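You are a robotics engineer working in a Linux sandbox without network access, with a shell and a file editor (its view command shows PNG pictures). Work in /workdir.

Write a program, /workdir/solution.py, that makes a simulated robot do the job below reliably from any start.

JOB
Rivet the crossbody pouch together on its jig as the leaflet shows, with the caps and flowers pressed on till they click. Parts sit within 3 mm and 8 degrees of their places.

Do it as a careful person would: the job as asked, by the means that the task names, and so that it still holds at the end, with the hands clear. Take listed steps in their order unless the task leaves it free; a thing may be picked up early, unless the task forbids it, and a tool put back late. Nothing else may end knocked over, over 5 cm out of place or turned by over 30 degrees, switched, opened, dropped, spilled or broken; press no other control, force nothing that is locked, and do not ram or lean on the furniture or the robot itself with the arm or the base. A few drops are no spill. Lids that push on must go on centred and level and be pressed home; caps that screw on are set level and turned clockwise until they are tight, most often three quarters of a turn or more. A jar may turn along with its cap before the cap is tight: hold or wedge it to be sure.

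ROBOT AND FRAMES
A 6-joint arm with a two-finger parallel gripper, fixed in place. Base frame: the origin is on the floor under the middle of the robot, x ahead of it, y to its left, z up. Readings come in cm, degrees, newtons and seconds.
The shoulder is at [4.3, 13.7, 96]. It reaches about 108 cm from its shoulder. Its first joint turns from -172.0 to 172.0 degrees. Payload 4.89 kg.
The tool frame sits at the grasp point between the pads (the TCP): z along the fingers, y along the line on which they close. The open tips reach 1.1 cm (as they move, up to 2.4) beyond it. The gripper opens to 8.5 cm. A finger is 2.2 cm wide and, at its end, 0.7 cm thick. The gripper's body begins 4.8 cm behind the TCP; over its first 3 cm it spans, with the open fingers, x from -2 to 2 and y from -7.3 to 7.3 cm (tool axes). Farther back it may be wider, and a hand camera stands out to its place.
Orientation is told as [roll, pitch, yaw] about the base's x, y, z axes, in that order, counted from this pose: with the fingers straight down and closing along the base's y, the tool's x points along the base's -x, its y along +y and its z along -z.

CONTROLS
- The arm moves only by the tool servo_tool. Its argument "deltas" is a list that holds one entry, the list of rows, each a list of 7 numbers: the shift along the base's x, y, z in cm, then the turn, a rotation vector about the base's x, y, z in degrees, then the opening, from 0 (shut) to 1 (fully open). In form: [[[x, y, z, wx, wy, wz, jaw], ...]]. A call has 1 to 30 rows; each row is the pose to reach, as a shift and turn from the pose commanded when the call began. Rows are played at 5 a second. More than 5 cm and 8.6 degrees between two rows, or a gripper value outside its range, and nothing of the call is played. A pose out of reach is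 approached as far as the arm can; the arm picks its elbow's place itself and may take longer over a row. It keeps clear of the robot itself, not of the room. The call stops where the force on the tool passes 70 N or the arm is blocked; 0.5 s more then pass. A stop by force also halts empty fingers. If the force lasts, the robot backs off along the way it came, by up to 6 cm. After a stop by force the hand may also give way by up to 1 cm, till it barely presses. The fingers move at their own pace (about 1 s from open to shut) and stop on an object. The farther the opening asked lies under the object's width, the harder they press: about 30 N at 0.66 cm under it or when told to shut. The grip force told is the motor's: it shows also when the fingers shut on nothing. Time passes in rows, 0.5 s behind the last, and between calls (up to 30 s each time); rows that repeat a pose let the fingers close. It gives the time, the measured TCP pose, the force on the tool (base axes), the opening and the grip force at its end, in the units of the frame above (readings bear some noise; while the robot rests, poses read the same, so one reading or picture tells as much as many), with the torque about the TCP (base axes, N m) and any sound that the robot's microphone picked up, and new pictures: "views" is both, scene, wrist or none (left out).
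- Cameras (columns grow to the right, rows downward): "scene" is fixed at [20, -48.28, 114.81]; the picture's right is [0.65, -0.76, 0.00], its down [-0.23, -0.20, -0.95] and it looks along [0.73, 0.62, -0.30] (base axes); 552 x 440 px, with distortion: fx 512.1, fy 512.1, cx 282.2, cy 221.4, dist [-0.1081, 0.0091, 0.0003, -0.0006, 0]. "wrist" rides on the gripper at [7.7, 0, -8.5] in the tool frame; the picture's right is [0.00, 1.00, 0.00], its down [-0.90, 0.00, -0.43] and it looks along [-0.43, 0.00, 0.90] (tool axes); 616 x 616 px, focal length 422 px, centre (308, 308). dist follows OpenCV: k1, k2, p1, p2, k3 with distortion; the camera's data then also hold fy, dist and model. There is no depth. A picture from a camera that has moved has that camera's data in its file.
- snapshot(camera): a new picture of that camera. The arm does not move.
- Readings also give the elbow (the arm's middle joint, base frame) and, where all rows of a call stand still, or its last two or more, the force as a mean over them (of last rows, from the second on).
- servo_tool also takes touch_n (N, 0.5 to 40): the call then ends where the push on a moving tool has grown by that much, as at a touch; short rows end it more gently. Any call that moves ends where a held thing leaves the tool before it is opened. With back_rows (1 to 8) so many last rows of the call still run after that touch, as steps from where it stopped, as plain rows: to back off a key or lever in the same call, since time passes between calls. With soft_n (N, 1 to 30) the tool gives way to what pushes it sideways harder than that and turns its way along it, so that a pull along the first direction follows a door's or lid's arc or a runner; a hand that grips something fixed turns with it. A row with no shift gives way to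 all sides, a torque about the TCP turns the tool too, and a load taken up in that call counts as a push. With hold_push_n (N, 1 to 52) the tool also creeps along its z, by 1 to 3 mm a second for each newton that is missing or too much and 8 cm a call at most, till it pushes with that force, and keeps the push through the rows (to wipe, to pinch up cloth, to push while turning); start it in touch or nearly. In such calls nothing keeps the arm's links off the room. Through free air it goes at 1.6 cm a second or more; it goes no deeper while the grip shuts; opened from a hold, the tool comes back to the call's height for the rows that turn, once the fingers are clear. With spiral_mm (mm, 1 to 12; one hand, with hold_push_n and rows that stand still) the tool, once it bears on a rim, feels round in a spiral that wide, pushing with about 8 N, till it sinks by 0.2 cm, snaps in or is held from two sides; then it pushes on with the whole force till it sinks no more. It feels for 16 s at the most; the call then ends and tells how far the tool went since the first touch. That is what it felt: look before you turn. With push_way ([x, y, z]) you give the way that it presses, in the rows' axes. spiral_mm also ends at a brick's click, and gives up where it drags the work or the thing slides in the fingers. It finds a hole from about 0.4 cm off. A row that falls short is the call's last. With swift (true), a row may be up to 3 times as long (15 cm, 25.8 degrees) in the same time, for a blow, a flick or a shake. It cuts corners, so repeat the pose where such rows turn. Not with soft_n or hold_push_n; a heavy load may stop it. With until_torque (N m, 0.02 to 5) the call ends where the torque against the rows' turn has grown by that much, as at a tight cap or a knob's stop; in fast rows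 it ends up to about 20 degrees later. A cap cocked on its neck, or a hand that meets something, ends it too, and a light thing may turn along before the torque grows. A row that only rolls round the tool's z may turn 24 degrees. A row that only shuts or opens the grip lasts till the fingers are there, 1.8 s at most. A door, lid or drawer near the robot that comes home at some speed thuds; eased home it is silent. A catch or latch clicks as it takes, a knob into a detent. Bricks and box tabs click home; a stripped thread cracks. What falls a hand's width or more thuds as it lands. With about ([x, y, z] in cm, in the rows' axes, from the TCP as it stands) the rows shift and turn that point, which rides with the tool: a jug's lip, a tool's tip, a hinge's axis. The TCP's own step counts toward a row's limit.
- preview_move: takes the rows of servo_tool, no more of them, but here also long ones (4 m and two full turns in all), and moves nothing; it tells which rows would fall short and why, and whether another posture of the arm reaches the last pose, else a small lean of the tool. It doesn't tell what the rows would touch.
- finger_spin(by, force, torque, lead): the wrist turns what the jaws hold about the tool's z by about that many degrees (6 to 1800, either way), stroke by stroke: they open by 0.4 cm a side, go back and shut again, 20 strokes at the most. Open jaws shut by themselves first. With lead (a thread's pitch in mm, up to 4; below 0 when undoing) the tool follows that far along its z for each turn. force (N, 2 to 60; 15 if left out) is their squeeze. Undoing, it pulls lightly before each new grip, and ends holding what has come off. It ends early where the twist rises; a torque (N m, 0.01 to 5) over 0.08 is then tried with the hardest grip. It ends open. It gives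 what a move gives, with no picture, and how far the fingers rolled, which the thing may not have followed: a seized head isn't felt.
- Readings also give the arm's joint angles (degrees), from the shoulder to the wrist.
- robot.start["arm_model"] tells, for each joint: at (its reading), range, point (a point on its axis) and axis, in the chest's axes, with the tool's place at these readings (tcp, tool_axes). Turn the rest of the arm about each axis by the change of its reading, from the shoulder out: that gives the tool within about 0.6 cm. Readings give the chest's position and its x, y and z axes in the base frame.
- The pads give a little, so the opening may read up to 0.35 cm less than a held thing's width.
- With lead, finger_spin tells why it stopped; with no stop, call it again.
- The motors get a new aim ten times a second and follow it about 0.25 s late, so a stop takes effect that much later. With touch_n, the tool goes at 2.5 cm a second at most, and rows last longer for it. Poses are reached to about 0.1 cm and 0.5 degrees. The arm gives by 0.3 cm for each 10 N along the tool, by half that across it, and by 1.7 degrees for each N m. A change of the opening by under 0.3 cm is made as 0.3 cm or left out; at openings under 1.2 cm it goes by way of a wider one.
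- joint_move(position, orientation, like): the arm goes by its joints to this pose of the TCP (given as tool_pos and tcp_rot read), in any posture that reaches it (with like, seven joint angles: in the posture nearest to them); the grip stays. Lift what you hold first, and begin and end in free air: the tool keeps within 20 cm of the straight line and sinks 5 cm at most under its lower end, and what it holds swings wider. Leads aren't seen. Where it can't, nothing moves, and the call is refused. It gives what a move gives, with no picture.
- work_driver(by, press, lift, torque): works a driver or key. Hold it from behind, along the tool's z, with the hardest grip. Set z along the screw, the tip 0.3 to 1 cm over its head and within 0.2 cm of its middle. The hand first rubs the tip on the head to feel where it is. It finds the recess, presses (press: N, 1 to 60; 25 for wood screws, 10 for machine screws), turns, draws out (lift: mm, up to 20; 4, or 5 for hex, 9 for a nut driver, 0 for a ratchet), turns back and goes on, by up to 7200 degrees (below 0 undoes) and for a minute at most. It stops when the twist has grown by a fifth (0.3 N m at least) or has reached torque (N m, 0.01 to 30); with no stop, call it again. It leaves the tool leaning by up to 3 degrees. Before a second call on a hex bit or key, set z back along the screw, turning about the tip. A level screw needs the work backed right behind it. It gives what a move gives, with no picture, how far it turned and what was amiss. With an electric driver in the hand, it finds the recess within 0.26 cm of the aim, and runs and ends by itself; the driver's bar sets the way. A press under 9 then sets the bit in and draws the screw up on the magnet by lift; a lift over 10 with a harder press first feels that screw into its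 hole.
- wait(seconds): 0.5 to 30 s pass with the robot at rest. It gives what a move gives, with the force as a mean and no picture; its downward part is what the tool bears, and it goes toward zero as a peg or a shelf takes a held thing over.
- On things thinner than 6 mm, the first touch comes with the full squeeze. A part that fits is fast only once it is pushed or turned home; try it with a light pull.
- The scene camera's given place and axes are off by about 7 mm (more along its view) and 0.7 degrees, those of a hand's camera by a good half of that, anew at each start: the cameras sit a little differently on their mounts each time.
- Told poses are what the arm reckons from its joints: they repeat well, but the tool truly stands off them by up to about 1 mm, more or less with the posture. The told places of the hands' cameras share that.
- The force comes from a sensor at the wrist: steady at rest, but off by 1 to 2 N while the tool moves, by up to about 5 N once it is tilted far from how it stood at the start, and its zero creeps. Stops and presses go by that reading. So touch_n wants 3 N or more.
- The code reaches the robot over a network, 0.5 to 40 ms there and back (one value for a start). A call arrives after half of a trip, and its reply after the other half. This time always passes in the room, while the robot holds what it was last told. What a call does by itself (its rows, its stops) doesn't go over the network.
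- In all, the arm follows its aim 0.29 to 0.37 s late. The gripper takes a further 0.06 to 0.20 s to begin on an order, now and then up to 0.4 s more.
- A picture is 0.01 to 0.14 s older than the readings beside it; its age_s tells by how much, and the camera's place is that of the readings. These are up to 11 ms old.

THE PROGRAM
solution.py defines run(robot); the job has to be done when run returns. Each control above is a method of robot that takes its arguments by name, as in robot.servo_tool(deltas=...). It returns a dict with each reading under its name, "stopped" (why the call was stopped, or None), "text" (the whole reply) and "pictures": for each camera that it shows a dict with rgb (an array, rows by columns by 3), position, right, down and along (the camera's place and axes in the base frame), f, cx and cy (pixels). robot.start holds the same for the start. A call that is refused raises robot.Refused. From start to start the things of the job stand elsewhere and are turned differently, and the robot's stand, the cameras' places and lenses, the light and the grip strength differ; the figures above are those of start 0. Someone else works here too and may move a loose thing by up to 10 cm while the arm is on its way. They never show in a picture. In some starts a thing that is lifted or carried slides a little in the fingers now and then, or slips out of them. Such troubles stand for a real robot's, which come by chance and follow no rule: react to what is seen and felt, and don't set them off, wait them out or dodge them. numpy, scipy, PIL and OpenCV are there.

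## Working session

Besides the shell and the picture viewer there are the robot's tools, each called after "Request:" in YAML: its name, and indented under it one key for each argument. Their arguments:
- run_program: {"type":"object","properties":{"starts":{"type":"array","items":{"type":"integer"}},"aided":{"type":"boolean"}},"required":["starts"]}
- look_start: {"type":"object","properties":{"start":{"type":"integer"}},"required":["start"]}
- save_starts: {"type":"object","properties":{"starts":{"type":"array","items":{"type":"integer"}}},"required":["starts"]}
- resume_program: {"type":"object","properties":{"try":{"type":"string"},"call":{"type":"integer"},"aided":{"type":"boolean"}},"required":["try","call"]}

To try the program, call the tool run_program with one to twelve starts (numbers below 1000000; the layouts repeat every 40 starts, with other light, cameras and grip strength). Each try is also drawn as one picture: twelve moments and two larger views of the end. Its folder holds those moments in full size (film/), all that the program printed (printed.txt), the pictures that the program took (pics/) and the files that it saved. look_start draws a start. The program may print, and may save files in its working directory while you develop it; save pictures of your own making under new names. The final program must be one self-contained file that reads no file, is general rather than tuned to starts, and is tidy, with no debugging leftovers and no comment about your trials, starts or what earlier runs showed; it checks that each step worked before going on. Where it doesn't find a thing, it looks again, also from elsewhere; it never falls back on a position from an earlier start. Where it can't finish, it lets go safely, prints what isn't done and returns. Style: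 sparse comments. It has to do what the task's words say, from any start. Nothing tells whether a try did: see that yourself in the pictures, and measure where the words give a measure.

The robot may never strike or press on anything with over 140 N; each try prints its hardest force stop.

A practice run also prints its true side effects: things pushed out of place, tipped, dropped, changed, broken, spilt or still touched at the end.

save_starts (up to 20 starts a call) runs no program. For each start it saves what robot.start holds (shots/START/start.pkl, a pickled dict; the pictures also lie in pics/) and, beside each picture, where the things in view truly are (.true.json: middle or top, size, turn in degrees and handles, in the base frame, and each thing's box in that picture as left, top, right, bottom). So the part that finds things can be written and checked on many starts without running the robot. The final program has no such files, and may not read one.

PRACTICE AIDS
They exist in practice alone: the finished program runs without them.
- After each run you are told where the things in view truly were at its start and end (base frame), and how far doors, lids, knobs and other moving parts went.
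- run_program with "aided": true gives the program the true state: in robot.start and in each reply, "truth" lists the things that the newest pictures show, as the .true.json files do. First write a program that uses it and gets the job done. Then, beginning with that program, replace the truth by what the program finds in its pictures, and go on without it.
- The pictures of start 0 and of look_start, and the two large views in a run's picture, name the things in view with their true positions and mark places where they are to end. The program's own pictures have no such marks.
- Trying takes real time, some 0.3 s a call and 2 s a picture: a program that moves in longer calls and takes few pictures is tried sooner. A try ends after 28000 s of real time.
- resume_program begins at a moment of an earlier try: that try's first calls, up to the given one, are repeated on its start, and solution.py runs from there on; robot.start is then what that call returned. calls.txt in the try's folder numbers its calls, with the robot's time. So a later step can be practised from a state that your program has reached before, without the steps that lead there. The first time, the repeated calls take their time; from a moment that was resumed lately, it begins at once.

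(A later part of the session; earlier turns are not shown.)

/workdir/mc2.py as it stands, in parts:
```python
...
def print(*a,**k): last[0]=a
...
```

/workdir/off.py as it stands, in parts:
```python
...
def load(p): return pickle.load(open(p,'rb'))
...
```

```bash
cd /workdir && ls runs/054_start343; head -5 runs/054_start343/calls.txt | cut -c1-200; for r in runs/054_start*; do echo "$r snaps $(grep -ci 'snap' $r/calls.txt) thuds $(grep -ci thud $r/calls.txt)"; done; cmp solution.py final_v14.py && cmp solution.py runs/054_start343/solution.py && echo same; ls runs/054_start343/pics | tail -3; python - <<'E'
import glob,cv2,numpy as np
T=[]
for r in sorted(glob.glob('/workdir/runs/054_start*')):
    f=sorted(glob.glob(r+'/pics/*wrist.png'))[-1]
    im=cv2.imread(f)[::-1,::-1][190:616,95:521].copy()
    cv2.putText(im,r[-3:],(5,25),0,0.8,(0,255,255),2); T.append(im)
cv2.imwrite('/tmp/ends.png',np.vstack([np.hstack(T[i:i+4]) for i in range(0,12,4)]))
E
```

```text
calls.txt
film
film.png
pics
printed.txt
solution.py
1 1.5 s servo_tool
2 4.4 s servo_tool
3 7.6 s servo_tool
4 12.5 s servo_tool
5 16.2 s servo_tool
runs/054_start310 snaps 0 thuds 0
runs/054_start321 snaps 0 thuds 0
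runs/054_start332 snaps 0 thuds 0
runs/054_start343 snaps 0 thuds 0
runs/054_start354 snaps 0 thuds 0
runs/054_start365 snaps 0 thuds 0
runs/054_start376 snaps 0 thuds 0
runs/054_start387 snaps 0 thuds 0
runs/054_start398 snaps 0 thuds 0
runs/054_start409 snaps 0 thuds 0
runs/054_start420 snaps 0 thuds 0
runs/054_start433 snaps 0 thuds 0
same
290_wrist.png
297_wrist.json
297_wrist.png
```

View /tmp/ends.png

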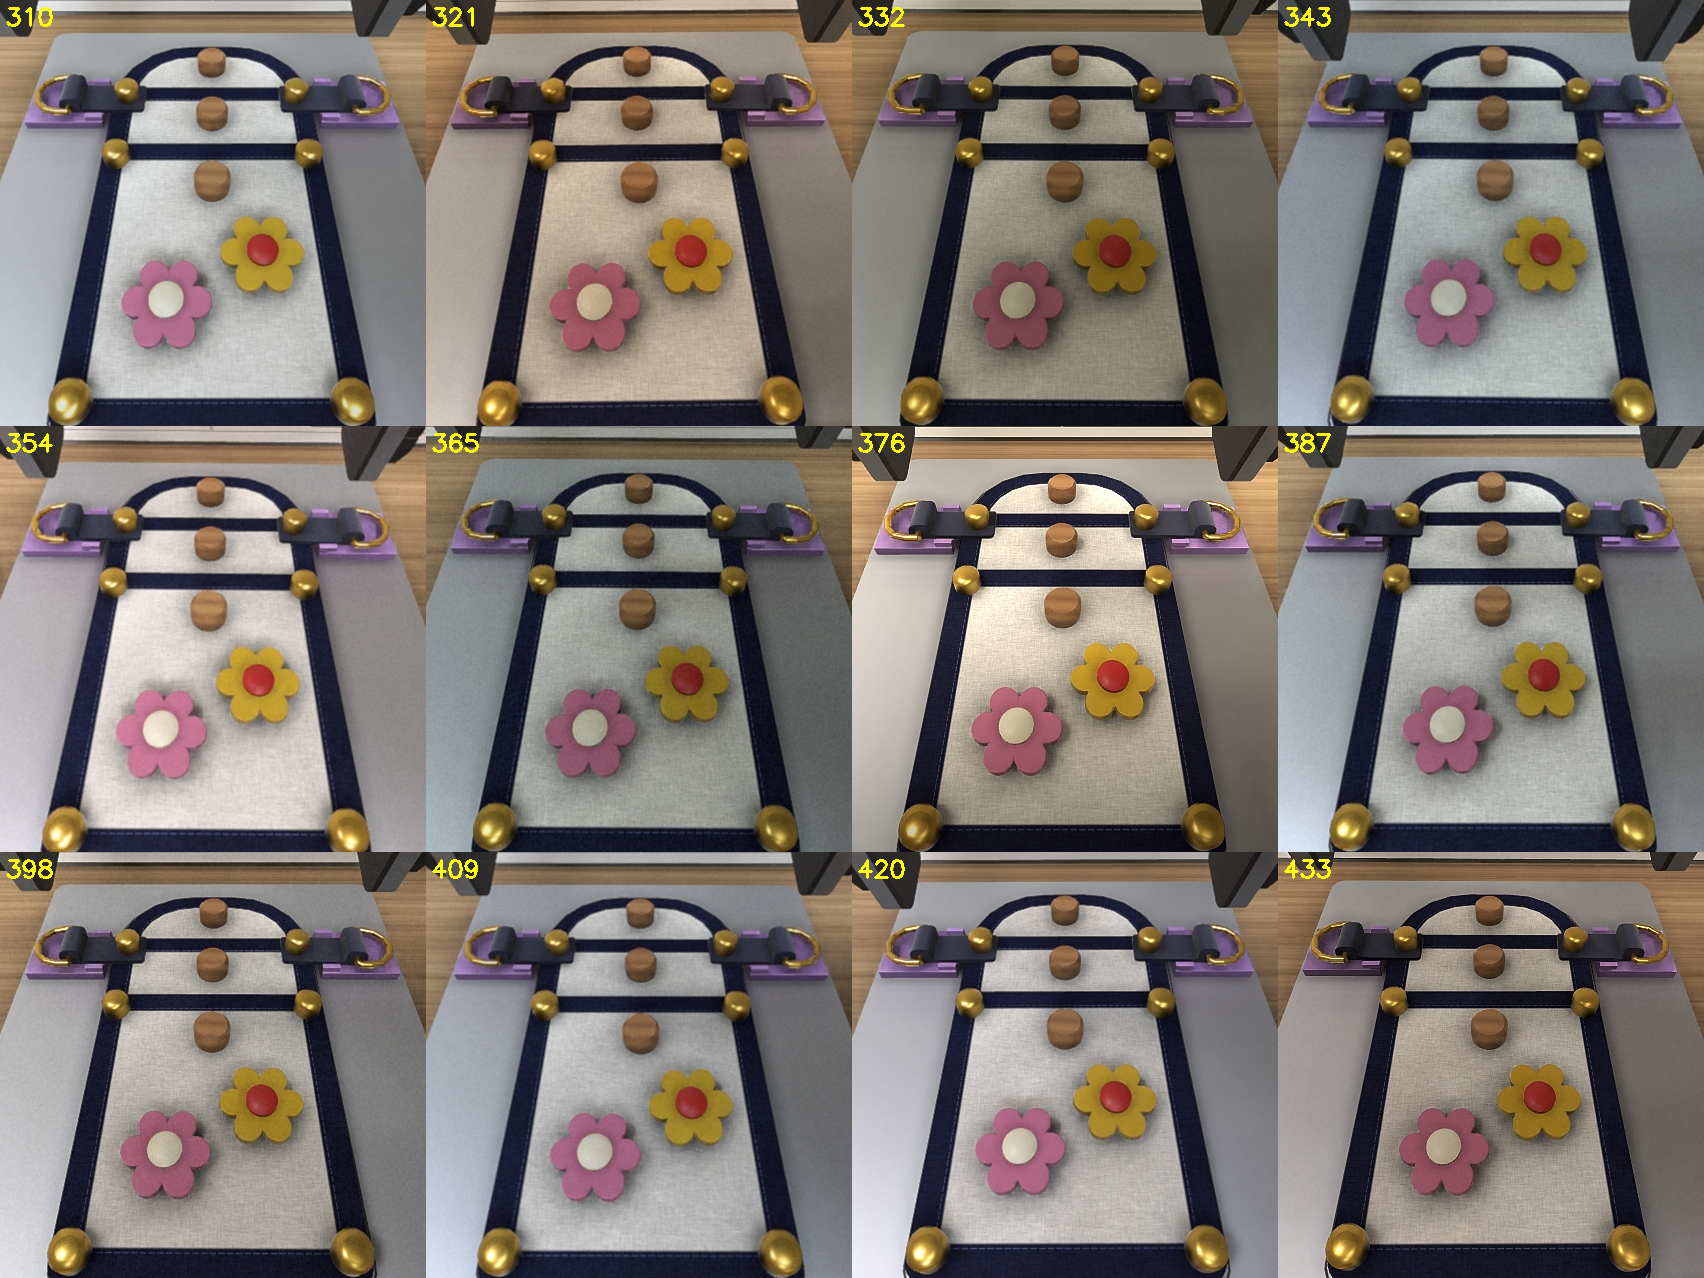

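Request:
run_program:
  starts: [1002,1043,1086,1127,1168,1211,1253,1295,1338,1379,1422,1466]

```text
start 1002: the program ran to its end; ended at 476 s after 227 calls; force stops 0; side effects: none; picture: runs/055_start1002/film.png
truly, at the start (base frame, cm): rivet post middle [70.4, -3.7, 76.3], turned -93.0 degrees; rivet post middle [70.1, -7.9, 76.3], turned -93.0 degrees; rivet post middle [69.9, -12.1, 76.3], turned -93.0 degrees; rivet post middle [74.5, -4.0, 76.3], turned -93.0 degrees; rivet post middle [74.3, -8.2, 76.3], turned -93.0 degrees; rivet post middle [74.1, -12.4, 76.3], turned -93.0 degrees; back panel middle [78.0, 46.7, 76.2], turned -89.0 degrees; tall pocket middle [77.9, 32.7, 76.2], turned -89.0 degrees; short pocket middle [81.0, -23.7, 76.2], turned -93.0 degrees; strap tab middle [70.5, -19.2, 76.0], turned -93.0 degrees; strap tab middle [70.1, -26.2, 76.0], turned -93.0 degrees; rivet cap middle [78.7, -4.2, 76.0], turned -93.0 degrees; rivet cap middle [78.5, -8.4, 76.0], turned -93.0 degrees; rivet cap middle [78.3, -12.6, 76.0], turned -93.0 degrees; rivet cap middle [82.9, -4.5, 76.0], turned -93.0 degrees; rivet cap middle [82.7, -8.6, 76.0], turned -93.0 degrees
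truly, at the end (base frame, cm): back panel middle [84.1, 11.6, 77.1], turned -90.0 degrees; tall pocket middle [82.2, 11.6, 77.3], turned -90.0 degrees; short pocket middle [80.1, 11.5, 77.6], turned -90.0 degrees; strap tab middle [88.7, 18.1, 77.5], turned 91.0 degrees; strap tab middle [88.9, 5.0, 77.5], turned -90.0 degrees; rivet cap middle [88.8, 7.1, 77.7], turned -94.0 degrees; rivet cap middle [84.8, 7.1, 77.7], turned -94.0 degrees; rivet cap middle [75.3, 15.9, 77.7], turned -93.0 degrees; rivet cap middle [88.8, 15.9, 77.7], turned -94.0 degrees; rivet cap middle [84.8, 15.9, 77.7], turned -94.0 degrees; rivet cap middle [75.3, 7.1, 77.7], turned -94.0 degrees; felt flower middle [78.2, 13.1, 77.8], turned -90.0 degrees; felt flower middle [80.0, 9.6, 77.8], turned -89.0 degrees; rivet jig middle [84.0, 11.5, 76.1], turned -90.0 degrees; crossbody pouch leaflet middle [108.5, 11.5, 88.3], turned -90.0 degrees; rivet tray middle [77.5, -16.0, 75.6], turned -93.0 degrees
Done: the pouch is riveted together.

start 1043: the program ran to its end; ended at 471 s after 231 calls; force stops 0; side effects: none; picture: runs/055_start1043/film.png
truly, at the start (base frame, cm): rivet post middle [78.7, 6.6, 76.3], turned -92.0 degrees; rivet post middle [78.6, 2.4, 76.3], turned -92.0 degrees; rivet post middle [78.4, -1.8, 76.3], turned -92.0 degrees; rivet post middle [82.9, 6.4, 76.3], turned -92.0 degrees; rivet post middle [82.8, 2.3, 76.3], turned -92.0 degrees; rivet post middle [82.6, -1.9, 76.3], turned -92.0 degrees; back panel middle [86.7, 55.4, 76.2], turned -91.0 degrees; tall pocket middle [86.0, 41.4, 76.2], turned -91.0 degrees; short pocket middle [89.7, -13.1, 76.2], turned -92.0 degrees; strap tab middle [79.2, -8.8, 76.0], turned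 -92.0 degrees; strap tab middle [79.0, -15.8, 76.0], turned -92.0 degrees; rivet cap middle [87.1, 6.3, 76.0], turned -92.0 degrees; rivet cap middle [87.0, 2.1, 76.0], turned -92.0 degrees; rivet cap middle [86.8, -2.1, 76.0], turned -92.0 degrees; rivet cap middle [91.3, 6.1, 76.0], turned -92.0 degrees; rivet cap middle [91.2, 1.9, 76.0], turned -92.0 degrees
truly, at the end (base frame, cm): back panel middle [94.1, 21.5, 77.1], turned -90.0 degrees; tall pocket middle [92.2, 21.5, 77.3], turned -90.0 degrees; short pocket middle [90.1, 21.5, 77.6], turned -90.0 degrees; strap tab middle [98.8, 27.9, 77.5], turned 90.0 degrees; strap tab middle [98.9, 14.9, 77.5], turned -91.0 degrees; rivet cap middle [98.8, 17.1, 77.7], turned -92.0 degrees; rivet cap middle [94.8, 17.1, 77.7], turned -92.0 degrees; rivet cap middle [85.3, 25.9, 77.7], turned -92.0 degrees; rivet cap middle [98.8, 25.9, 77.7], turned -92.0 degrees; rivet cap middle [94.8, 25.9, 77.7], turned -93.0 degrees; rivet cap middle [85.3, 17.1, 77.7], turned -92.0 degrees; felt flower middle [88.2, 23.1, 77.8], turned -91.0 degrees; felt flower middle [90.0, 19.6, 77.8], turned -91.0 degrees; rivet jig middle [94.0, 21.5, 76.1], turned -90.0 degrees; crossbody pouch leaflet middle [118.5, 21.5, 88.3], turned -90.0 degrees; rivet tray middle [86.1, -5.5, 75.6], turned -92.0 degrees
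Post 6: the rivet post is not where it was. Trying again.
Done: the pouch is riveted together.

start 1086: the program ran to its end; ended at 437 s after 219 calls; force stops 0; side effects: none; picture: runs/055_start1086/film.png
truly, at the start (base frame, cm): rivet post middle [68.0, -0.6, 76.3], turned -87.0 degrees; rivet post middle [68.3, -4.8, 76.3], turned -87.0 degrees; rivet post middle [68.5, -9.0, 76.3], turned -87.0 degrees; rivet post middle [72.2, -0.4, 76.3], turned -87.0 degrees; rivet post middle [72.4, -4.6, 76.3], turned -87.0 degrees; rivet post middle [72.7, -8.8, 76.3], turned -87.0 degrees; back panel middle [77.9, 52.5, 76.2], turned -93.0 degrees; tall pocket middle [76.8, 38.5, 76.2], turned -93.0 degrees; short pocket middle [80.8, -19.2, 76.2], turned -87.0 degrees; strap tab middle [69.9, -16.0, 76.0], turned -87.0 degrees; strap tab middle [70.3, -22.9, 76.0], turned -87.0 degrees; rivet cap middle [76.4, -0.1, 76.0], turned -87.0 degrees; rivet cap middle [76.6, -4.3, 76.0], turned -87.0 degrees; rivet cap middle [76.9, -8.5, 76.0], turned -87.0 degrees; rivet cap middle [80.6, 0.1, 76.0], turned -87.0 degrees; rivet cap middle [80.8, -4.1, 76.0], turned -87.0 degrees
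truly, at the end (base frame, cm): back panel middle [84.0, 16.5, 77.1], turned -90.0 degrees; tall pocket middle [82.2, 16.5, 77.3], turned -90.0 degrees; short pocket middle [80.1, 16.5, 77.6], turned -90.0 degrees; strap tab middle [88.8, 23.0, 77.5], turned 90.0 degrees; strap tab middle [88.8, 9.8, 77.5], turned -92.0 degrees; rivet cap middle [88.8, 12.0, 77.7], turned -86.0 degrees; rivet cap middle [84.8, 12.0, 77.7], turned -86.0 degrees; rivet cap middle [75.4, 20.9, 77.7], turned -86.0 degrees; rivet cap middle [88.9, 20.9, 77.7], turned -86.0 degrees; rivet cap middle [84.9, 20.9, 77.7], turned -86.0 degrees; rivet cap middle [75.3, 12.1, 77.7], turned -65.0 degrees; felt flower middle [78.2, 18.1, 77.8], turned -90.0 degrees; felt flower middle [80.0, 14.6, 77.8], turned -90.0 degrees; rivet jig middle [84.0, 16.5, 76.1], turned -90.0 degrees; crossbody pouch leaflet middle [108.5, 16.5, 88.3], turned -90.0 degrees; rivet tray middle [76.5, -12.0, 75.6], turned -87.0 degrees
Done: the pouch is riveted together.

start 1127: the program ran to its end; ended at 568 s after 262 calls; force stops 0; side effects: none; picture: runs/055_start1127/film.png
truly, at the start (base frame, cm): rivet post middle [68.8, -11.0, 76.3], turned -89.0 degrees; rivet post middle [68.9, -15.2, 76.3], turned -89.0 degrees; rivet post middle [68.9, -19.4, 76.3], turned -89.0 degrees; rivet post middle [73.0, -11.0, 76.3], turned -89.0 degrees; rivet post middle [73.1, -15.2, 76.3], turned -89.0 degrees; rivet post middle [73.1, -19.4, 76.3], turned -89.0 degrees; back panel middle [76.6, 41.3, 76.2], turned -91.0 degrees; tall pocket middle [76.0, 27.3, 76.2], turned -91.0 degrees; short pocket middle [80.7, -30.2, 76.2], turned -89.0 degrees; strap tab middle [70.0, -26.4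, 76.0], turned -89.0 degrees; strap tab middle [70.1, -33.4, 76.0], turned -89.0 degrees; rivet cap middle [77.2, -10.9, 76.0], turned -89.0 degrees; rivet cap middle [77.3, -15.1, 76.0], turned -89.0 degrees; rivet cap middle [77.3, -19.3, 76.0], turned -89.0 degrees; rivet cap middle [81.4, -10.9, 76.0], turned -89.0 degrees; rivet cap middle [81.5, -15.1, 76.0], turned -89.0 degrees
truly, at the end (base frame, cm): back panel middle [84.0, 6.5, 77.1], turned -90.0 degrees; tall pocket middle [82.2, 6.5, 77.3], turned -90.0 degrees; short pocket middle [80.0, 6.4, 77.6], turned -90.0 degrees; strap tab middle [88.8, 13.0, 77.5], turned 90.0 degrees; strap tab middle [88.8, -0.1, 77.5], turned -91.0 degrees; rivet cap middle [88.8, 2.1, 77.7], turned -89.0 degrees; rivet cap middle [84.8, 2.0, 77.7], turned -87.0 degrees; rivet cap middle [75.3, 10.8, 77.7], turned -89.0 degrees; rivet cap middle [88.8, 10.9, 77.7], turned -90.0 degrees; rivet cap middle [84.8, 10.9, 77.7], turned -90.0 degrees; rivet cap middle [75.3, 2.1, 77.7], turned -90.0 degrees; felt flower middle [78.1, 8.0, 77.8], turned -89.0 degrees; felt flower middle [79.9, 4.5, 77.8], turned -90.0 degrees; rivet jig middle [84.0, 6.5, 76.1], turned -90.0 degrees; crossbody pouch leaflet middle [108.5, 6.5, 88.3], turned -90.0 degrees; panel tray middle [76.5, 34.3, 75.6], turned -91.0 degrees
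Left tab: the part left the fingers. Trying again.
Left tab: the part left the fingers. Trying again.
Done: the pouch is riveted together.

start 1168: the program ran to its end; ended at 553 s after 255 calls; force stops 0; side effects: none; picture: runs/055_start1168/film.png
truly, at the start (base frame, cm): rivet post middle [70.2, -0.7, 76.3], turned -90.0 degrees; rivet post middle [70.2, -4.9, 76.3], turned -90.0 degrees; rivet post middle [70.2, -9.1, 76.3], turned -90.0 degrees; rivet post middle [74.4, -0.7, 76.3], turned -90.0 degrees; rivet post middle [74.4, -4.9, 76.3], turned -90.0 degrees; back panel middle [76.6, 54.8, 76.2], turned -90.0 degrees; tall pocket middle [76.2, 40.8, 76.2], turned -90.0 degrees; short pocket middle [81.9, -20.0, 76.2], turned -90.0 degrees; strap tab middle [71.2, -16.1, 76.0], turned -90.0 degrees; strap tab middle [71.2, -23.1, 76.0], turned -90.0 degrees; rivet cap middle [78.6, -0.7, 76.0], turned -90.0 degrees; rivet cap middle [78.6, -4.9, 76.0], turned -90.0 degrees; rivet cap middle [78.6, -9.1, 76.0], turned -90.0 degrees; rivet cap middle [82.8, -0.7, 76.0], turned -90.0 degrees; rivet cap middle [82.8, -4.9, 76.0], turned -90.0 degrees; rivet cap middle [82.8, -9.1, 76.0], turned -90.0 degrees
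truly, at the end (base frame, cm): back panel middle [84.1, 16.4, 77.1], turned -90.0 degrees; tall pocket middle [82.2, 16.4, 77.3], turned -90.0 degrees; short pocket middle [80.2, 16.5, 77.6], turned -91.0 degrees; strap tab middle [88.8, 23.0, 77.5], turned 90.0 degrees; strap tab middle [88.8, 9.9, 77.5], turned -91.0 degrees; rivet cap middle [88.8, 20.9, 77.7], turned -90.0 degrees; rivet cap middle [84.8, 20.9, 77.7], turned -90.0 degrees; rivet cap middle [75.3, 20.9, 77.7], turned -90.0 degrees; rivet cap middle [75.3, 12.1, 77.7], turned -90.0 degrees; rivet cap middle [88.8, 12.1, 77.7], turned -90.0 degrees; rivet cap middle [84.8, 12.1, 77.7], turned -90.0 degrees; felt flower middle [78.3, 18.1, 77.8], turned 89.0 degrees; felt flower middle [80.1, 14.6, 77.8], turned -90.0 degrees; rivet jig middle [84.0, 16.5, 76.1], turned -90.0 degrees; crossbody pouch leaflet middle [108.5, 16.5, 88.3], turned -90.0 degrees; rivet tray middle [78.0, -12.5, 75.6], turned -90.0 degrees
Yellow flower: the yellow flower is not where it was. Trying again.
Done: the pouch is riveted together.

start 1211: the program ran to its end; ended at 507 s after 235 calls; force stops 0; side effects: none; picture: runs/055_start1211/film.png
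truly, at the start (base frame, cm): rivet post middle [75.2, 5.3, 76.3], turned -92.0 degrees; rivet post middle [75.1, 1.1, 76.3], turned -92.0 degrees; rivet post middle [79.4, 5.2, 76.3], turned -92.0 degrees; back panel middle [82.4, 59.6, 76.2], turned -90.0 degrees; tall pocket middle [82.0, 45.6, 76.2], turned -90.0 degrees; short pocket middle [86.3, -14.3, 76.2], turned -92.0 degrees; strap tab middle [75.8, -10.1, 76.0], turned -92.0 degrees; strap tab middle [75.5, -17.1, 76.0], turned -92.0 degrees; rivet cap middle [83.6, 5.1, 76.0], turned -92.0 degrees; rivet cap middle [83.5, 0.9, 76.0], turned -92.0 degrees; rivet cap middle [83.3, -3.3, 76.0], turned -92.0 degrees; rivet cap middle [87.7, 0.7, 76.0], turned -92.0 degrees; rivet cap middle [87.5, -3.5, 76.0], turned -92.0 degrees; felt flower middle [91.5, 4.0, 76.1], turned -92.0 degrees; felt flower middle [91.3, -2.0, 76.1], turned -92.0 degrees
truly, at the end (base frame, cm): back panel middle [89.1, 21.5, 77.1], turned -90.0 degrees; tall pocket middle [87.2, 21.5, 77.3], turned -90.0 degrees; short pocket middle [85.2, 21.5, 77.6], turned -90.0 degrees; strap tab middle [93.8, 28.0, 77.5], turned 90.0 degrees; strap tab middle [93.8, 14.9, 77.5], turned -92.0 degrees; rivet cap middle [93.8, 17.1, 77.7], turned -92.0 degrees; rivet cap middle [89.8, 17.1, 77.7], turned -91.0 degrees; rivet cap middle [80.3, 25.9, 77.7], turned -92.0 degrees; rivet cap middle [93.8, 25.9, 77.7], turned -92.0 degrees; rivet cap middle [89.8, 25.9, 77.7], turned -92.0 degrees; rivet cap middle [80.3, 17.1, 77.7], turned -94.0 degrees; felt flower middle [83.3, 23.1, 77.8], turned -89.0 degrees; felt flower middle [85.1, 19.6, 77.8], turned -87.0 degrees; rivet jig middle [89.0, 21.5, 76.1], turned -90.0 degrees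; crossbody pouch leaflet middle [113.5, 21.5, 88.3], turned -90.0 degrees; rivet tray middle [82.6, -6.7, 75.6], turned -92.0 degrees
Yellow flower: the yellow flower is not where it was. Trying again.
Done: the pouch is riveted together.

start 1253: the program ran to its end; ended at 460 s after 220 calls; force stops 0; side effects: none; picture: runs/055_start1253/film.png
truly, at the start (base frame, cm): rivet post middle [69.2, -5.0, 76.3], turned -89.0 degrees; rivet post middle [69.3, -9.2, 76.3], turned -89.0 degrees; rivet post middle [69.4, -13.4, 76.3], turned -89.0 degrees; rivet post middle [73.4, -4.9, 76.3], turned -89.0 degrees; rivet post middle [73.5, -9.1, 76.3], turned -89.0 degrees; rivet post middle [73.6, -13.3, 76.3], turned -89.0 degrees; back panel middle [76.6, 49.5, 76.2], turned -92.0 degrees; tall pocket middle [75.6, 35.5, 76.2], turned -92.0 degrees; short pocket middle [81.4, -24.0, 76.2], turned -89.0 degrees; strap tab middle [70.6, -20.4, 76.0], turned -89.0 degrees; strap tab middle [70.8, -27.4, 76.0], turned -89.0 degrees; rivet cap middle [77.6, -4.8, 76.0], turned -89.0 degrees; rivet cap middle [77.7, -9.0, 76.0], turned -89.0 degrees; rivet cap middle [77.8, -13.2, 76.0], turned -89.0 degrees; rivet cap middle [81.8, -4.7, 76.0], turned -89.0 degrees; rivet cap middle [81.9, -8.9, 76.0], turned -89.0 degrees
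truly, at the end (base frame, cm): back panel middle [84.0, 11.5, 77.1], turned -90.0 degrees; tall pocket middle [82.1, 11.5, 77.3], turned -90.0 degrees; short pocket middle [80.1, 11.5, 77.6], turned -90.0 degrees; strap tab middle [88.8, 18.1, 77.5], turned 89.0 degrees; strap tab middle [88.8, 4.9, 77.5], turned -92.0 degrees; rivet cap middle [88.8, 7.1, 77.7], turned -89.0 degrees; rivet cap middle [84.8, 7.1, 77.7], turned -88.0 degrees; rivet cap middle [75.3, 15.9, 77.7], turned -88.0 degrees; rivet cap middle [88.8, 15.9, 77.7], turned -88.0 degrees; rivet cap middle [84.8, 15.9, 77.7], turned -88.0 degrees; rivet cap middle [75.3, 7.1, 77.7], turned -88.0 degrees; felt flower middle [78.2, 13.1, 77.8], turned -90.0 degrees; felt flower middle [80.0, 9.6, 77.8], turned -90.0 degrees; rivet jig middle [84.0, 11.5, 76.1], turned -90.0 degrees; crossbody pouch leaflet middle [108.5, 11.5, 88.3], turned -90.0 degrees; rivet tray middle [77.3, -16.6, 75.6], turned -89.0 degrees
Done: the pouch is riveted together.

start 1295: the program ran to its end; ended at 469 s after 219 calls; force stops 0; side effects: none; picture: runs/055_start1295/film.png
truly, at the start (base frame, cm): rivet post middle [77.9, 0.1, 76.3], turned -88.0 degrees; rivet post middle [78.0, -4.1, 76.3], turned -88.0 degrees; rivet post middle [78.1, -8.3, 76.3], turned -88.0 degrees; rivet post middle [82.1, 0.2, 76.3], turned -88.0 degrees; rivet post middle [82.2, -4.0, 76.3], turned -88.0 degrees; rivet post middle [82.3, -8.2, 76.3], turned -88.0 degrees; back panel middle [87.7, 53.4, 76.2], turned -92.0 degrees; tall pocket middle [86.8, 39.4, 76.2], turned -92.0 degrees; short pocket middle [90.1, -18.9, 76.2], turned -88.0 degrees; strap tab middle [79.4, -15.3, 76.0], turned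 -88.0 degrees; strap tab middle [79.6, -22.3, 76.0], turned -88.0 degrees; rivet cap middle [86.3, 0.3, 76.0], turned -88.0 degrees; rivet cap middle [86.4, -3.9, 76.0], turned -88.0 degrees; rivet cap middle [86.5, -8.1, 76.0], turned -88.0 degrees; rivet cap middle [90.5, 0.4, 76.0], turned -88.0 degrees; rivet cap middle [90.6, -3.8, 76.0], turned -88.0 degrees
truly, at the end (base frame, cm): back panel middle [94.0, 16.5, 77.1], turned -90.0 degrees; tall pocket middle [92.1, 16.5, 77.3], turned -90.0 degrees; short pocket middle [90.1, 16.5, 77.6], turned -90.0 degrees; strap tab middle [98.8, 23.0, 77.5], turned 91.0 degrees; strap tab middle [98.8, 9.9, 77.5], turned -91.0 degrees; rivet cap middle [98.8, 12.1, 77.7], turned -88.0 degrees; rivet cap middle [94.8, 12.1, 77.7], turned -88.0 degrees; rivet cap middle [85.3, 20.9, 77.7], turned -89.0 degrees; rivet cap middle [98.8, 20.9, 77.7], turned -88.0 degrees; rivet cap middle [94.8, 20.9, 77.7], turned -88.0 degrees; rivet cap middle [85.3, 12.1, 77.7], turned -88.0 degrees; felt flower middle [88.2, 18.1, 77.8], turned -90.0 degrees; felt flower middle [90.0, 14.6, 77.8], turned -91.0 degrees; rivet jig middle [94.0, 16.5, 76.1], turned -90.0 degrees; crossbody pouch leaflet middle [118.5, 16.5, 88.3], turned -90.0 degrees; rivet tray middle [86.0, -11.5, 75.6], turned -88.0 degrees
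Done: the pouch is riveted together.

start 1338: the program ran to its end; ended at 509 s after 241 calls; force stops 0; side effects: none; picture: runs/055_start1338/film.png
truly, at the start (base frame, cm): rivet post middle [78.0, -0.4, 76.3], turned -90.0 degrees; rivet post middle [78.0, -4.6, 76.3], turned -90.0 degrees; rivet post middle [78.0, -8.8, 76.3], turned -90.0 degrees; rivet post middle [82.2, -0.4, 76.3], turned -90.0 degrees; rivet post middle [82.2, -4.6, 76.3], turned -90.0 degrees; rivet post middle [82.2, -8.8, 76.3], turned -90.0 degrees; back panel middle [86.7, 53.8, 76.2], turned -92.0 degrees; tall pocket middle [85.9, 39.9, 76.2], turned -92.0 degrees; short pocket middle [89.6, -19.8, 76.2], turned -90.0 degrees; strap tab middle [79.0, -15.8, 76.0], turned -90.0 degrees; strap tab middle [78.9, -22.8, 76.0], turned -90.0 degrees; rivet cap middle [86.4, -0.5, 76.0], turned -90.0 degrees; rivet cap middle [86.4, -4.7, 76.0], turned -90.0 degrees; rivet cap middle [86.4, -8.9, 76.0], turned -90.0 degrees; rivet cap middle [90.6, -0.5, 76.0], turned -90.0 degrees; rivet cap middle [90.6, -4.7, 76.0], turned -90.0 degrees
truly, at the end (base frame, cm): back panel middle [94.1, 16.5, 77.1], turned -90.0 degrees; tall pocket middle [92.1, 16.5, 77.3], turned -90.0 degrees; short pocket middle [90.1, 16.5, 77.6], turned -90.0 degrees; strap tab middle [98.8, 23.0, 77.5], turned 91.0 degrees; strap tab middle [98.8, 9.9, 77.5], turned -91.0 degrees; rivet cap middle [98.8, 12.1, 77.7], turned -91.0 degrees; rivet cap middle [94.8, 12.1, 77.7], turned -91.0 degrees; rivet cap middle [85.3, 20.9, 77.7], turned -91.0 degrees; rivet cap middle [98.8, 20.9, 77.7], turned -91.0 degrees; rivet cap middle [94.8, 20.9, 77.7], turned -91.0 degrees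; rivet cap middle [85.3, 12.1, 77.7], turned -91.0 degrees; felt flower middle [88.2, 18.1, 77.8], turned -91.0 degrees; felt flower middle [90.0, 14.6, 77.8], turned -90.0 degrees; rivet jig middle [94.0, 16.5, 76.1], turned -90.0 degrees; crossbody pouch leaflet middle [118.5, 16.5, 88.3], turned -90.0 degrees; rivet tray middle [85.7, -12.3, 75.6], turned -90.0 degrees
Post 1: the part left the fingers. Trying again.
Done: the pouch is riveted together.

start 1379: the program ran to its end; ended at 467 s after 216 calls; force stops 0; side effects: none; picture: runs/055_start1379/film.png
truly, at the start (base frame, cm): rivet post middle [68.5, 3.5, 76.3], turned -86.0 degrees; rivet post middle [68.8, -0.7, 76.3], turned -86.0 degrees; rivet post middle [69.1, -4.8, 76.3], turned -86.0 degrees; rivet post middle [72.7, 3.8, 76.3], turned -86.0 degrees; rivet post middle [73.0, -0.4, 76.3], turned -86.0 degrees; rivet post middle [73.3, -4.5, 76.3], turned -86.0 degrees; back panel middle [76.8, 59.1, 76.2], turned -93.0 degrees; tall pocket middle [75.8, 45.1, 76.2], turned -93.0 degrees; short pocket middle [81.6, -14.9, 76.2], turned -86.0 degrees; strap tab middle [70.7, -11.8, 76.0], turned -86.0 degrees; strap tab middle [71.2, -18.8, 76.0], turned -86.0 degrees; rivet cap middle [76.9, 4.1, 76.0], turned -86.0 degrees; rivet cap middle [77.2, 0.0, 76.0], turned -86.0 degrees; rivet cap middle [77.5, -4.2, 76.0], turned -86.0 degrees; rivet cap middle [81.1, 4.4, 76.0], turned -86.0 degrees; rivet cap middle [81.4, 0.3, 76.0], turned -86.0 degrees
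truly, at the end (base frame, cm): back panel middle [84.1, 21.5, 77.1], turned -90.0 degrees; tall pocket middle [82.2, 21.5, 77.3], turned -90.0 degrees; short pocket middle [80.2, 21.5, 77.6], turned -90.0 degrees; strap tab middle [88.8, 28.0, 77.5], turned 90.0 degrees; strap tab middle [88.9, 14.9, 77.5], turned -90.0 degrees; rivet cap middle [88.8, 17.0, 77.7], turned -85.0 degrees; rivet cap middle [84.8, 17.1, 77.7], turned -85.0 degrees; rivet cap middle [75.3, 25.8, 77.7], turned -86.0 degrees; rivet cap middle [88.8, 25.9, 77.7], turned -86.0 degrees; rivet cap middle [84.8, 25.8, 77.7], turned -86.0 degrees; rivet cap middle [75.3, 17.1, 77.7], turned -85.0 degrees; felt flower middle [78.3, 23.1, 77.8], turned -91.0 degrees; felt flower middle [80.1, 19.6, 77.8], turned -90.0 degrees; rivet jig middle [84.0, 21.5, 76.1], turned -90.0 degrees; crossbody pouch leaflet middle [108.5, 21.5, 88.3], turned -90.0 degrees; rivet tray middle [77.2, -7.7, 75.6], turned -86.0 degrees
Done: the pouch is riveted together.

start 1422: the program ran to its end; ended at 538 s after 249 calls; force stops 0; side effects: none; picture: runs/055_start1422/film.png
truly, at the start (base frame, cm): rivet post middle [78.9, 5.2, 76.3], turned -92.0 degrees; rivet post middle [78.8, 1.0, 76.3], turned -92.0 degrees; rivet post middle [78.6, -3.2, 76.3], turned -92.0 degrees; rivet post middle [83.1, 5.0, 76.3], turned -92.0 degrees; rivet post middle [83.0, 0.8, 76.3], turned -92.0 degrees; rivet post middle [82.8, -3.3, 76.3], turned -92.0 degrees; back panel middle [88.0, 57.5, 76.2], turned -90.0 degrees; tall pocket middle [87.6, 43.5, 76.2], turned -90.0 degrees; short pocket middle [90.0, -14.5, 76.2], turned -92.0 degrees; strap tab middle [79.4, -10.3, 76.0],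 turned -92.0 degrees; strap tab middle [79.2, -17.3, 76.0], turned -92.0 degrees; rivet cap middle [87.3, 4.9, 76.0], turned -92.0 degrees; rivet cap middle [87.2, 0.7, 76.0], turned -92.0 degrees; rivet cap middle [87.0, -3.5, 76.0], turned -92.0 degrees; rivet cap middle [91.5, 4.8, 76.0], turned -92.0 degrees; rivet cap middle [91.4, 0.6, 76.0], turned -92.0 degrees
truly, at the end (base frame, cm): back panel middle [94.1, 21.4, 77.1], turned -90.0 degrees; tall pocket middle [92.1, 21.5, 77.3], turned -90.0 degrees; short pocket middle [90.1, 21.6, 77.6], turned -90.0 degrees; strap tab middle [98.8, 27.9, 77.5], turned 90.0 degrees; strap tab middle [98.8, 14.9, 77.5], turned -92.0 degrees; rivet cap middle [98.8, 17.0, 77.7], turned -92.0 degrees; rivet cap middle [94.8, 17.1, 77.7], turned -93.0 degrees; rivet cap middle [85.3, 25.9, 77.7], turned -92.0 degrees; rivet cap middle [98.8, 25.8, 77.7], turned -92.0 degrees; rivet cap middle [94.8, 25.9, 77.7], turned -93.0 degrees; rivet cap middle [85.3, 17.1, 77.7], turned -92.0 degrees; felt flower middle [88.2, 23.2, 77.8], turned -90.0 degrees; felt flower middle [90.0, 19.7, 77.8], turned -89.0 degrees; rivet jig middle [94.0, 21.5, 76.1], turned -90.0 degrees; crossbody pouch leaflet middle [118.5, 21.5, 88.3], turned -90.0 degrees; rivet tray middle [86.3, -6.9, 75.6], turned -92.0 degrees
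Post 2: the part left the fingers. Trying again.
Done: the pouch is riveted together.

start 1466: the program ran to its end; ended at 1115 s after 391 calls; force stops 0; side effects: none; picture: runs/055_start1466/film.png
truly, at the start (base frame, cm): back panel middle [82.3, 42.8, 76.2], turned -91.0 degrees; tall pocket middle [81.6, 28.9, 76.2], turned -91.0 degrees; short pocket middle [86.0, -28.6, 76.2], turned -92.0 degrees; strap tab middle [75.4, -24.4, 76.0], turned -92.0 degrees; strap tab middle [75.2, -31.4, 76.0], turned -92.0 degrees; rivet cap middle [83.0, -17.6, 76.0], turned -92.0 degrees; rivet cap middle [87.2, -17.7, 76.0], turned -92.0 degrees; felt flower middle [91.1, -10.3, 76.1], turned -92.0 degrees; felt flower middle [90.9, -16.3, 76.1], turned -92.0 degrees
truly, at the end (base frame, cm): back panel middle [89.1, 6.5, 77.1], turned -90.0 degrees; tall pocket middle [87.1, 6.5, 77.3], turned -90.0 degrees; short pocket middle [85.2, 6.5, 77.6], turned -90.0 degrees; strap tab middle [93.8, 13.0, 77.5], turned 90.0 degrees; strap tab middle [93.8, -0.1, 77.5], turned -90.0 degrees; rivet cap middle [90.1, -6.9, 76.0], turned 180.0 degrees; felt flower middle [91.2, -10.2, 76.1], turned -89.0 degrees; felt flower middle [91.2, -16.0, 76.1], turned -89.0 degrees; rivet tray middle [82.8, -20.9, 75.6], turned -89.0 degrees; rivet jig middle [89.0, 6.5, 76.1], turned -90.0 degrees; pressing board middle [108.5, -29.5, 75.6], turned -90.0 degrees; dotted cotton piece middle [111.1, -31.5, 76.3], its own corners [[102.9, -22.2, 76.2], [102.7, -39.6, 76.6], [118.2, -40.3, 76.3], [118.5, -22.9, 76.2]], 100% lying open; crossbody pouch leaflet middle [113.5, 6.5, 88.3], turned -90.0 degrees; iron middle [131.5, -26.5, 83.2], turned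 -90.0 degrees; iron rest middle [131.5, -26.5, 75.3], turned -90.0 degrees
truly, parts that move: sewing pedal turns from 0 (shut) to 11 (open) degrees: -0 at the start, -0 to -0 on the way, -0 at the end
Post 1: the part left the fingers. Trying again.
Cap 6: the part left the fingers. Trying again.
Cap 6: the fingers missed the rivet cap. Trying again.
Cap 6: the fingers missed the rivet cap. Trying again.
Cap 6: the fingers missed the rivet cap. Trying again.
Cap 6: the fingers missed the rivet cap. Trying again.
Cap 6: the fingers missed the rivet cap. Trying again.
Cap 6: the fingers missed the rivet cap. Trying again.
Cap 6: the fingers missed the rivet cap. Trying again.
Cap 6: the fingers missed the rivet cap. Trying again.
Cap 6: the fingers missed the rivet cap. Trying again.
Cap 6: the fingers missed the rivet cap. Trying again.
Cap 6: the fingers missed the rivet cap. Trying again.
Not done: cap 6, yellow flower, pink flower (the cap 6 would not go into its place).
```

```bash
cd /workdir
ls runs/055_start1466/pics/*wrist.png | wc -l; python - <<'E'
import glob,cv2,json,numpy as np
F=sorted(glob.glob('/workdir/runs/055_start1466/pics/*wrist.png'))
P=np.array([90.1,-6.9,76.0]); T=[]
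for f in F[-110:]:
    c=json.load(open(f[:-4]+'.json'))
    if not T: print(c.keys())
    q=(P-np.array(c['position']))@np.array([c['right'],c['down'],c['along']]).T
    u,v=q[:2]/q[2]*c['f']+[c['cx'],c['cy']]
    if q[2]<17 and 40<u<576 and 40<v<576:
        im=cv2.imread(f); h=int(3.2*c['f']/q[2])
        M=np.array([[-100/h,0,100+100/h*u],[0,-100/h,100+100/h*v]])
        im=cv2.warpAffine(im,M,(200,200),flags=cv2.INTER_CUBIC); cv2.putText(im,f.split('/')[-1][:3],(3,15),0,0.5,(0,0,255),1); T.append(im)
print(len(T)); T=T[:36]
while len(T)%6: T.append(T[0]*0)
cv2.imwrite('/tmp/a.png',np.vstack([np.hstack(T[i:i+6]) for i in range(0,len(T),6)]))
E
```

```text
195
dict_keys(['position', 'right', 'down', 'along', 'f', 'cx', 'cy', 'age_s'])
dict_keys(['position', 'right', 'down', 'along', 'f', 'cx', 'cy', 'age_s'])
dict_keys(['position', 'right', 'down', 'along', 'f', 'cx', 'cy', 'age_s'])
dict_keys(['position', 'right', 'down', 'along', 'f', 'cx', 'cy', 'age_s'])
dict_keys(['position', 'right', 'down', 'along', 'f', 'cx', 'cy', 'age_s'])
dict_keys(['position', 'right', 'down', 'along', 'f', 'cx', 'cy', 'age_s'])
57
```

View /tmp/a.png

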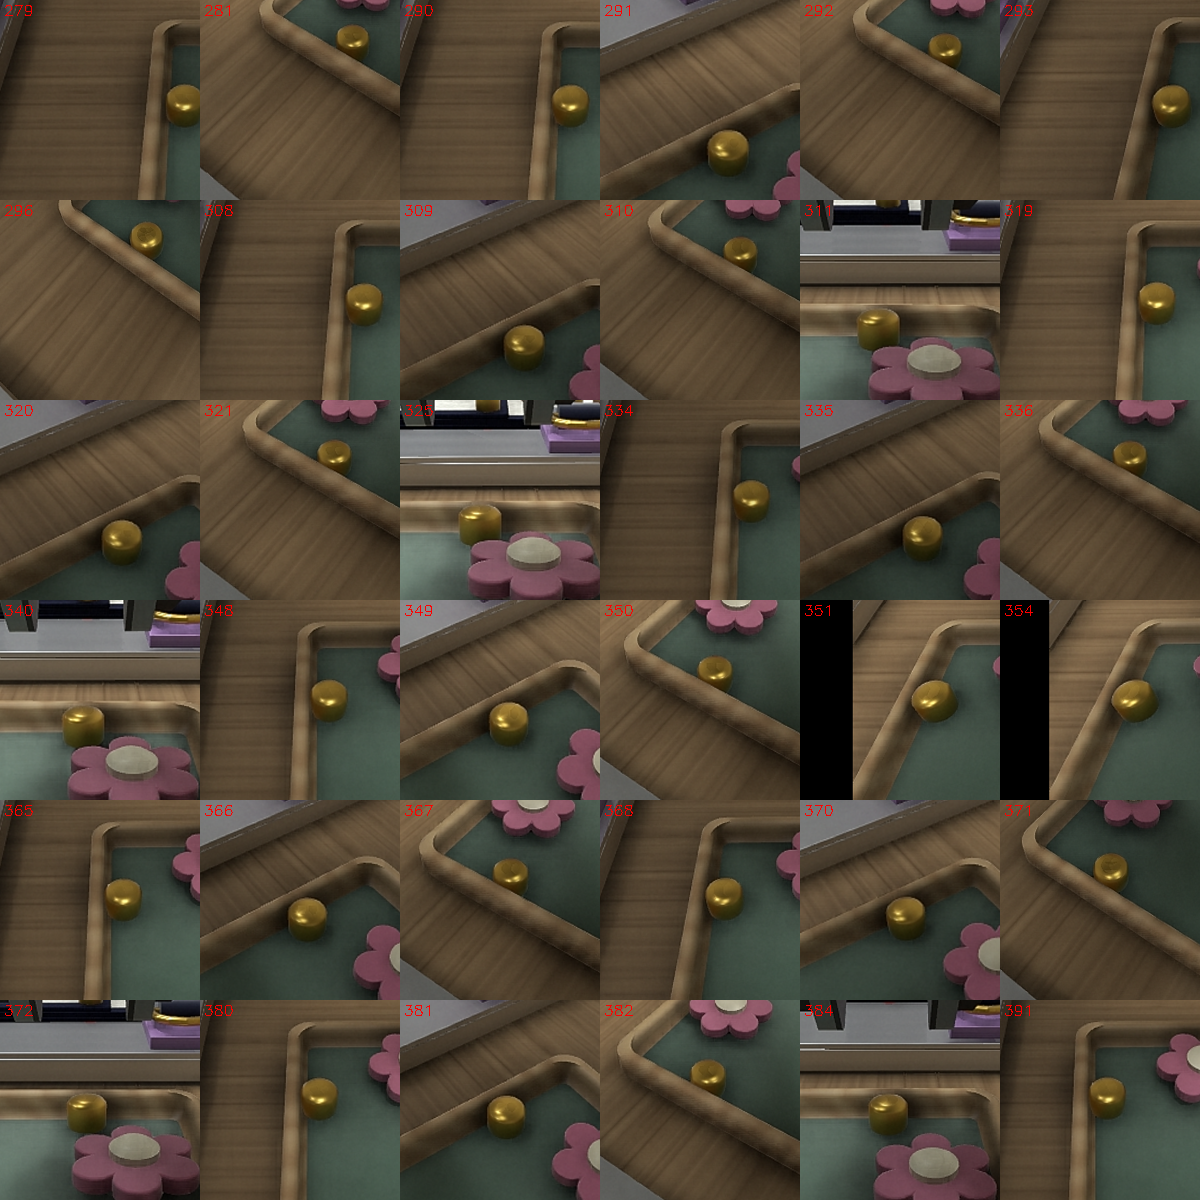

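```bash
cd /workdir && python - <<'E'
import glob,json,numpy as np
from scipy.spatial.transform import Rotation
F=sorted(glob.glob('/workdir/runs/055_start1466/pics/*wrist.json'))
M0=np.c_[[0,1,0],[-.9028,0,-.4305],[-.4305,0,.9028]]
for f in F[-112:]:
    c=json.load(open(f)); A=np.c_[c['right'],c['down'],c['along']]; R=A@M0.T; t=np.array(c['position'])-R@[7.7,0,-8.5]
    if t[2]<83: 
        z=R[:,2]; print(f[-14:-11],np.round(t,1),'lean %.0f'%np.degrees(np.arccos(-z[2])),'toward %.0f'%np.degrees(np.arctan2(z[1],z[0])))
E
grep -n "== step 16" runs/053_start23[1-4]/log.txt; ls x*.py; cat x7.py
```

```text
259 [ 82.9 -20.1  81.3] lean 18 toward 0
263 [80.3 10.9 81.3] lean 18 toward 1
269 [80.3 11.  82.5] lean 18 toward 1
271 [ 87.1 -20.2  81.3] lean 18 toward 1
275 [87.1 -7.4 81.5] lean 18 toward -0
279 [89.8 -9.4 82. ] lean 18 toward 0
280 [89.4 -9.5 82. ] lean 18 toward 56
281 [90.2 -9.7 82.1] lean 18 toward -56
282 [ 89.7 -10.9  81.2] lean 36 toward 90
290 [89.9 -9.  82. ] lean 18 toward 0
291 [89.4 -9.1 82.1] lean 18 toward 55
292 [90.2 -9.3 82. ] lean 18 toward -54
293 [ 91.2 -11.9  82.3] lean 18 toward -0
295 [ 90.7 -11.9  82.3] lean 18 toward 56
296 [ 91.6 -12.3  82.3] lean 18 toward -55
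297 [ 91.1 -17.8  82.3] lean 18 toward -1
298 [ 90.6 -17.9  82.3] lean 18 toward 55
299 [ 91.4 -18.2  82.3] lean 18 toward -54
308 [89.9 -8.7 82.1] lean 18 toward 0
309 [89.4 -8.9 82.1] lean 18 toward 56
310 [90.2 -9.1 82. ] lean 18 toward -54
311 [ 89.8 -10.6  81.2] lean 44 toward 90
319 [89.9 -8.5 82. ] lean 18 toward 1
320 [89.4 -8.6 82.1] lean 18 toward 55
321 [90.2 -8.9 82. ] lean 18 toward -54
322 [ 92.  -16.4  82.1] lean 18 toward -1
323 [ 91.5 -16.4  82.1] lean 18 toward 55
324 [ 92.3 -16.7  82.1] lean 18 toward -54
325 [ 89.8 -10.4  81.1] lean 46 toward 90
334 [90.  -8.3 82. ] lean 18 toward -0
335 [89.6 -8.4 82.1] lean 18 toward 55
336 [90.3 -8.7 82. ] lean 18 toward -54
337 [ 91.8 -16.3  82.1] lean 18 toward -0
338 [ 91.4 -16.4  82. ] lean 18 toward 55
339 [ 92.2 -16.6  82.1] lean 18 toward -54
340 [ 89.9 -10.2  81.2] lean 42 toward 90
348 [90.  -7.6 82. ] lean 18 toward 0
349 [89.6 -7.7 82. ] lean 18 toward 55
350 [90.4 -8.  82.1] lean 18 toward -54
351 [ 91.4 -15.9  82.1] lean 18 toward -0
352 [ 90.9 -16.   82.1] lean 18 toward 55
353 [ 91.7 -16.3  82.1] lean 18 toward -54
354 [ 91.4 -15.9  82.1] lean 18 toward 1
356 [ 90.8 -16.   82.1] lean 18 toward 55
357 [ 91.7 -16.3  82.1] lean 18 toward -56
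365 [90.1 -7.5 82. ] lean 18 toward 1
366 [89.6 -7.6 82.1] lean 18 toward 55
367 [90.5 -7.8 82. ] lean 18 toward -53
368 [91.5 -9.9 82.2] lean 18 toward 1
370 [ 91.1 -10.   82.1] lean 18 toward 54
371 [ 91.9 -10.2  82.1] lean 18 toward -54
372 [90.  -9.3 81.2] lean 44 toward 90
380 [90.1 -7.3 82. ] lean 18 toward 1
381 [89.7 -7.5 82. ] lean 18 toward 54
382 [90.5 -7.7 82. ] lean 18 toward -55
384 [90.  -8.8 81.2] lean 36 toward 90
391 [90.2 -6.9 82. ] lean 18 toward 0
392 [89.6 -7.  82.1] lean 18 toward 55
393 [90.5 -7.3 82.1] lean 18 toward -54
394 [ 91.9 -15.3  82.1] lean 18 toward -1
395 [ 91.5 -15.4  82. ] lean 18 toward 56
396 [ 92.3 -15.6  82. ] lean 18 toward -55
405 [90.1 -6.8 82. ] lean 18 toward 0
406 [89.7 -6.8 82. ] lean 18 toward 54
407 [90.5 -7.2 82. ] lean 18 toward -54
408 [ 91.6 -15.   82.1] lean 18 toward 0
409 [ 91.1 -15.   82.1] lean 18 toward 54
410 [ 91.9 -15.3  82.1] lean 18 toward -54
411 [90.1 -8.3 81.2] lean 38 toward 90
419 [90.2 -6.5 82. ] lean 18 toward 0
420 [89.7 -6.6 82.1] lean 18 toward 55
421 [90.6 -6.9 82. ] lean 18 toward -54
422 [ 91.6 -14.9  82. ] lean 18 toward 0
423 [ 91.1 -14.9  82.1] lean 18 toward 55
424 [ 91.9 -15.2  82.1] lean 18 toward -54
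425 [90.2 -8.3 81.2] lean 42 toward 90
433 [90.2 -6.3 82. ] lean 18 toward -0
434 [89.8 -6.4 82.1] lean 18 toward 55
435 [90.6 -6.6 82. ] lean 18 toward -54
436 [91.6 -8.8 82.1] lean 18 toward 1
437 [91.1 -8.9 82.1] lean 18 toward 55
438 [92.  -9.1 82.1] lean 18 toward -54
439 [ 91.6 -14.7  82.1] lean 18 toward -0
440 [ 91.1 -14.7  82.1] lean 18 toward 54
441 [ 91.9 -15.   82.1] lean 18 toward -54
442 [ 91.6 -14.7  82.1] lean 18 toward 0
444 [ 91.1 -14.7  82.1] lean 18 toward 55
445 [ 92.  -15.1  82.1] lean 18 toward -55
runs/053_start231/log.txt:187:== step 16 call 177 t 368.9
runs/053_start232/log.txt:201:== step 16 call 192 t 408.9
runs/053_start233/log.txt:238:== step 16 call 258 t 568.7
runs/053_start234/log.txt:222:== step 16 call 206 t 456.0
x1.py
x2.py
x3.py
x4.py
x5.py
x6.py
x7.py
x8.py

# practice only: let posts and caps fall into the gap beside the jig, to test the recovery
_seen, _rng, _carry = set(), [], Job.carry
def _c(self, step, height):
    if not _rng: _rng.append(np.random.default_rng(int(abs(self.jig.t.sum()) * 1e6) % 2 ** 31))
    new = step.name not in _seen; _seen.add(step.name)
    if new and step.part in (POST, CAP) and _rng[0].random() < 0.45 and -1 in self.trays:
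        part, grip, held = self.load
        u = _rng[0].uniform(-1, 8); v = (self.jig.inverse()(self.trays[-1]([u - 1, 15, 0]))[1] - 9.9) / 2 + _rng[0].uniform(-0.5, 0.5)
        self.travel(Pose(self.jig([u, v, _rng[0].uniform(0.5, 2.5)]), step.seat.R) * held.inverse(), step=2.5)
        w = self.arm.held_width; self.arm.grip(w + 0.8); self.arm.move(self.arm.aim.raised(1)); self.arm.grip(0.0)
        print("FALL", step.name, u, v)
        raise Trouble("the part left the fingers")
    return _carry(self, step, height)
Job.carry = _c
```

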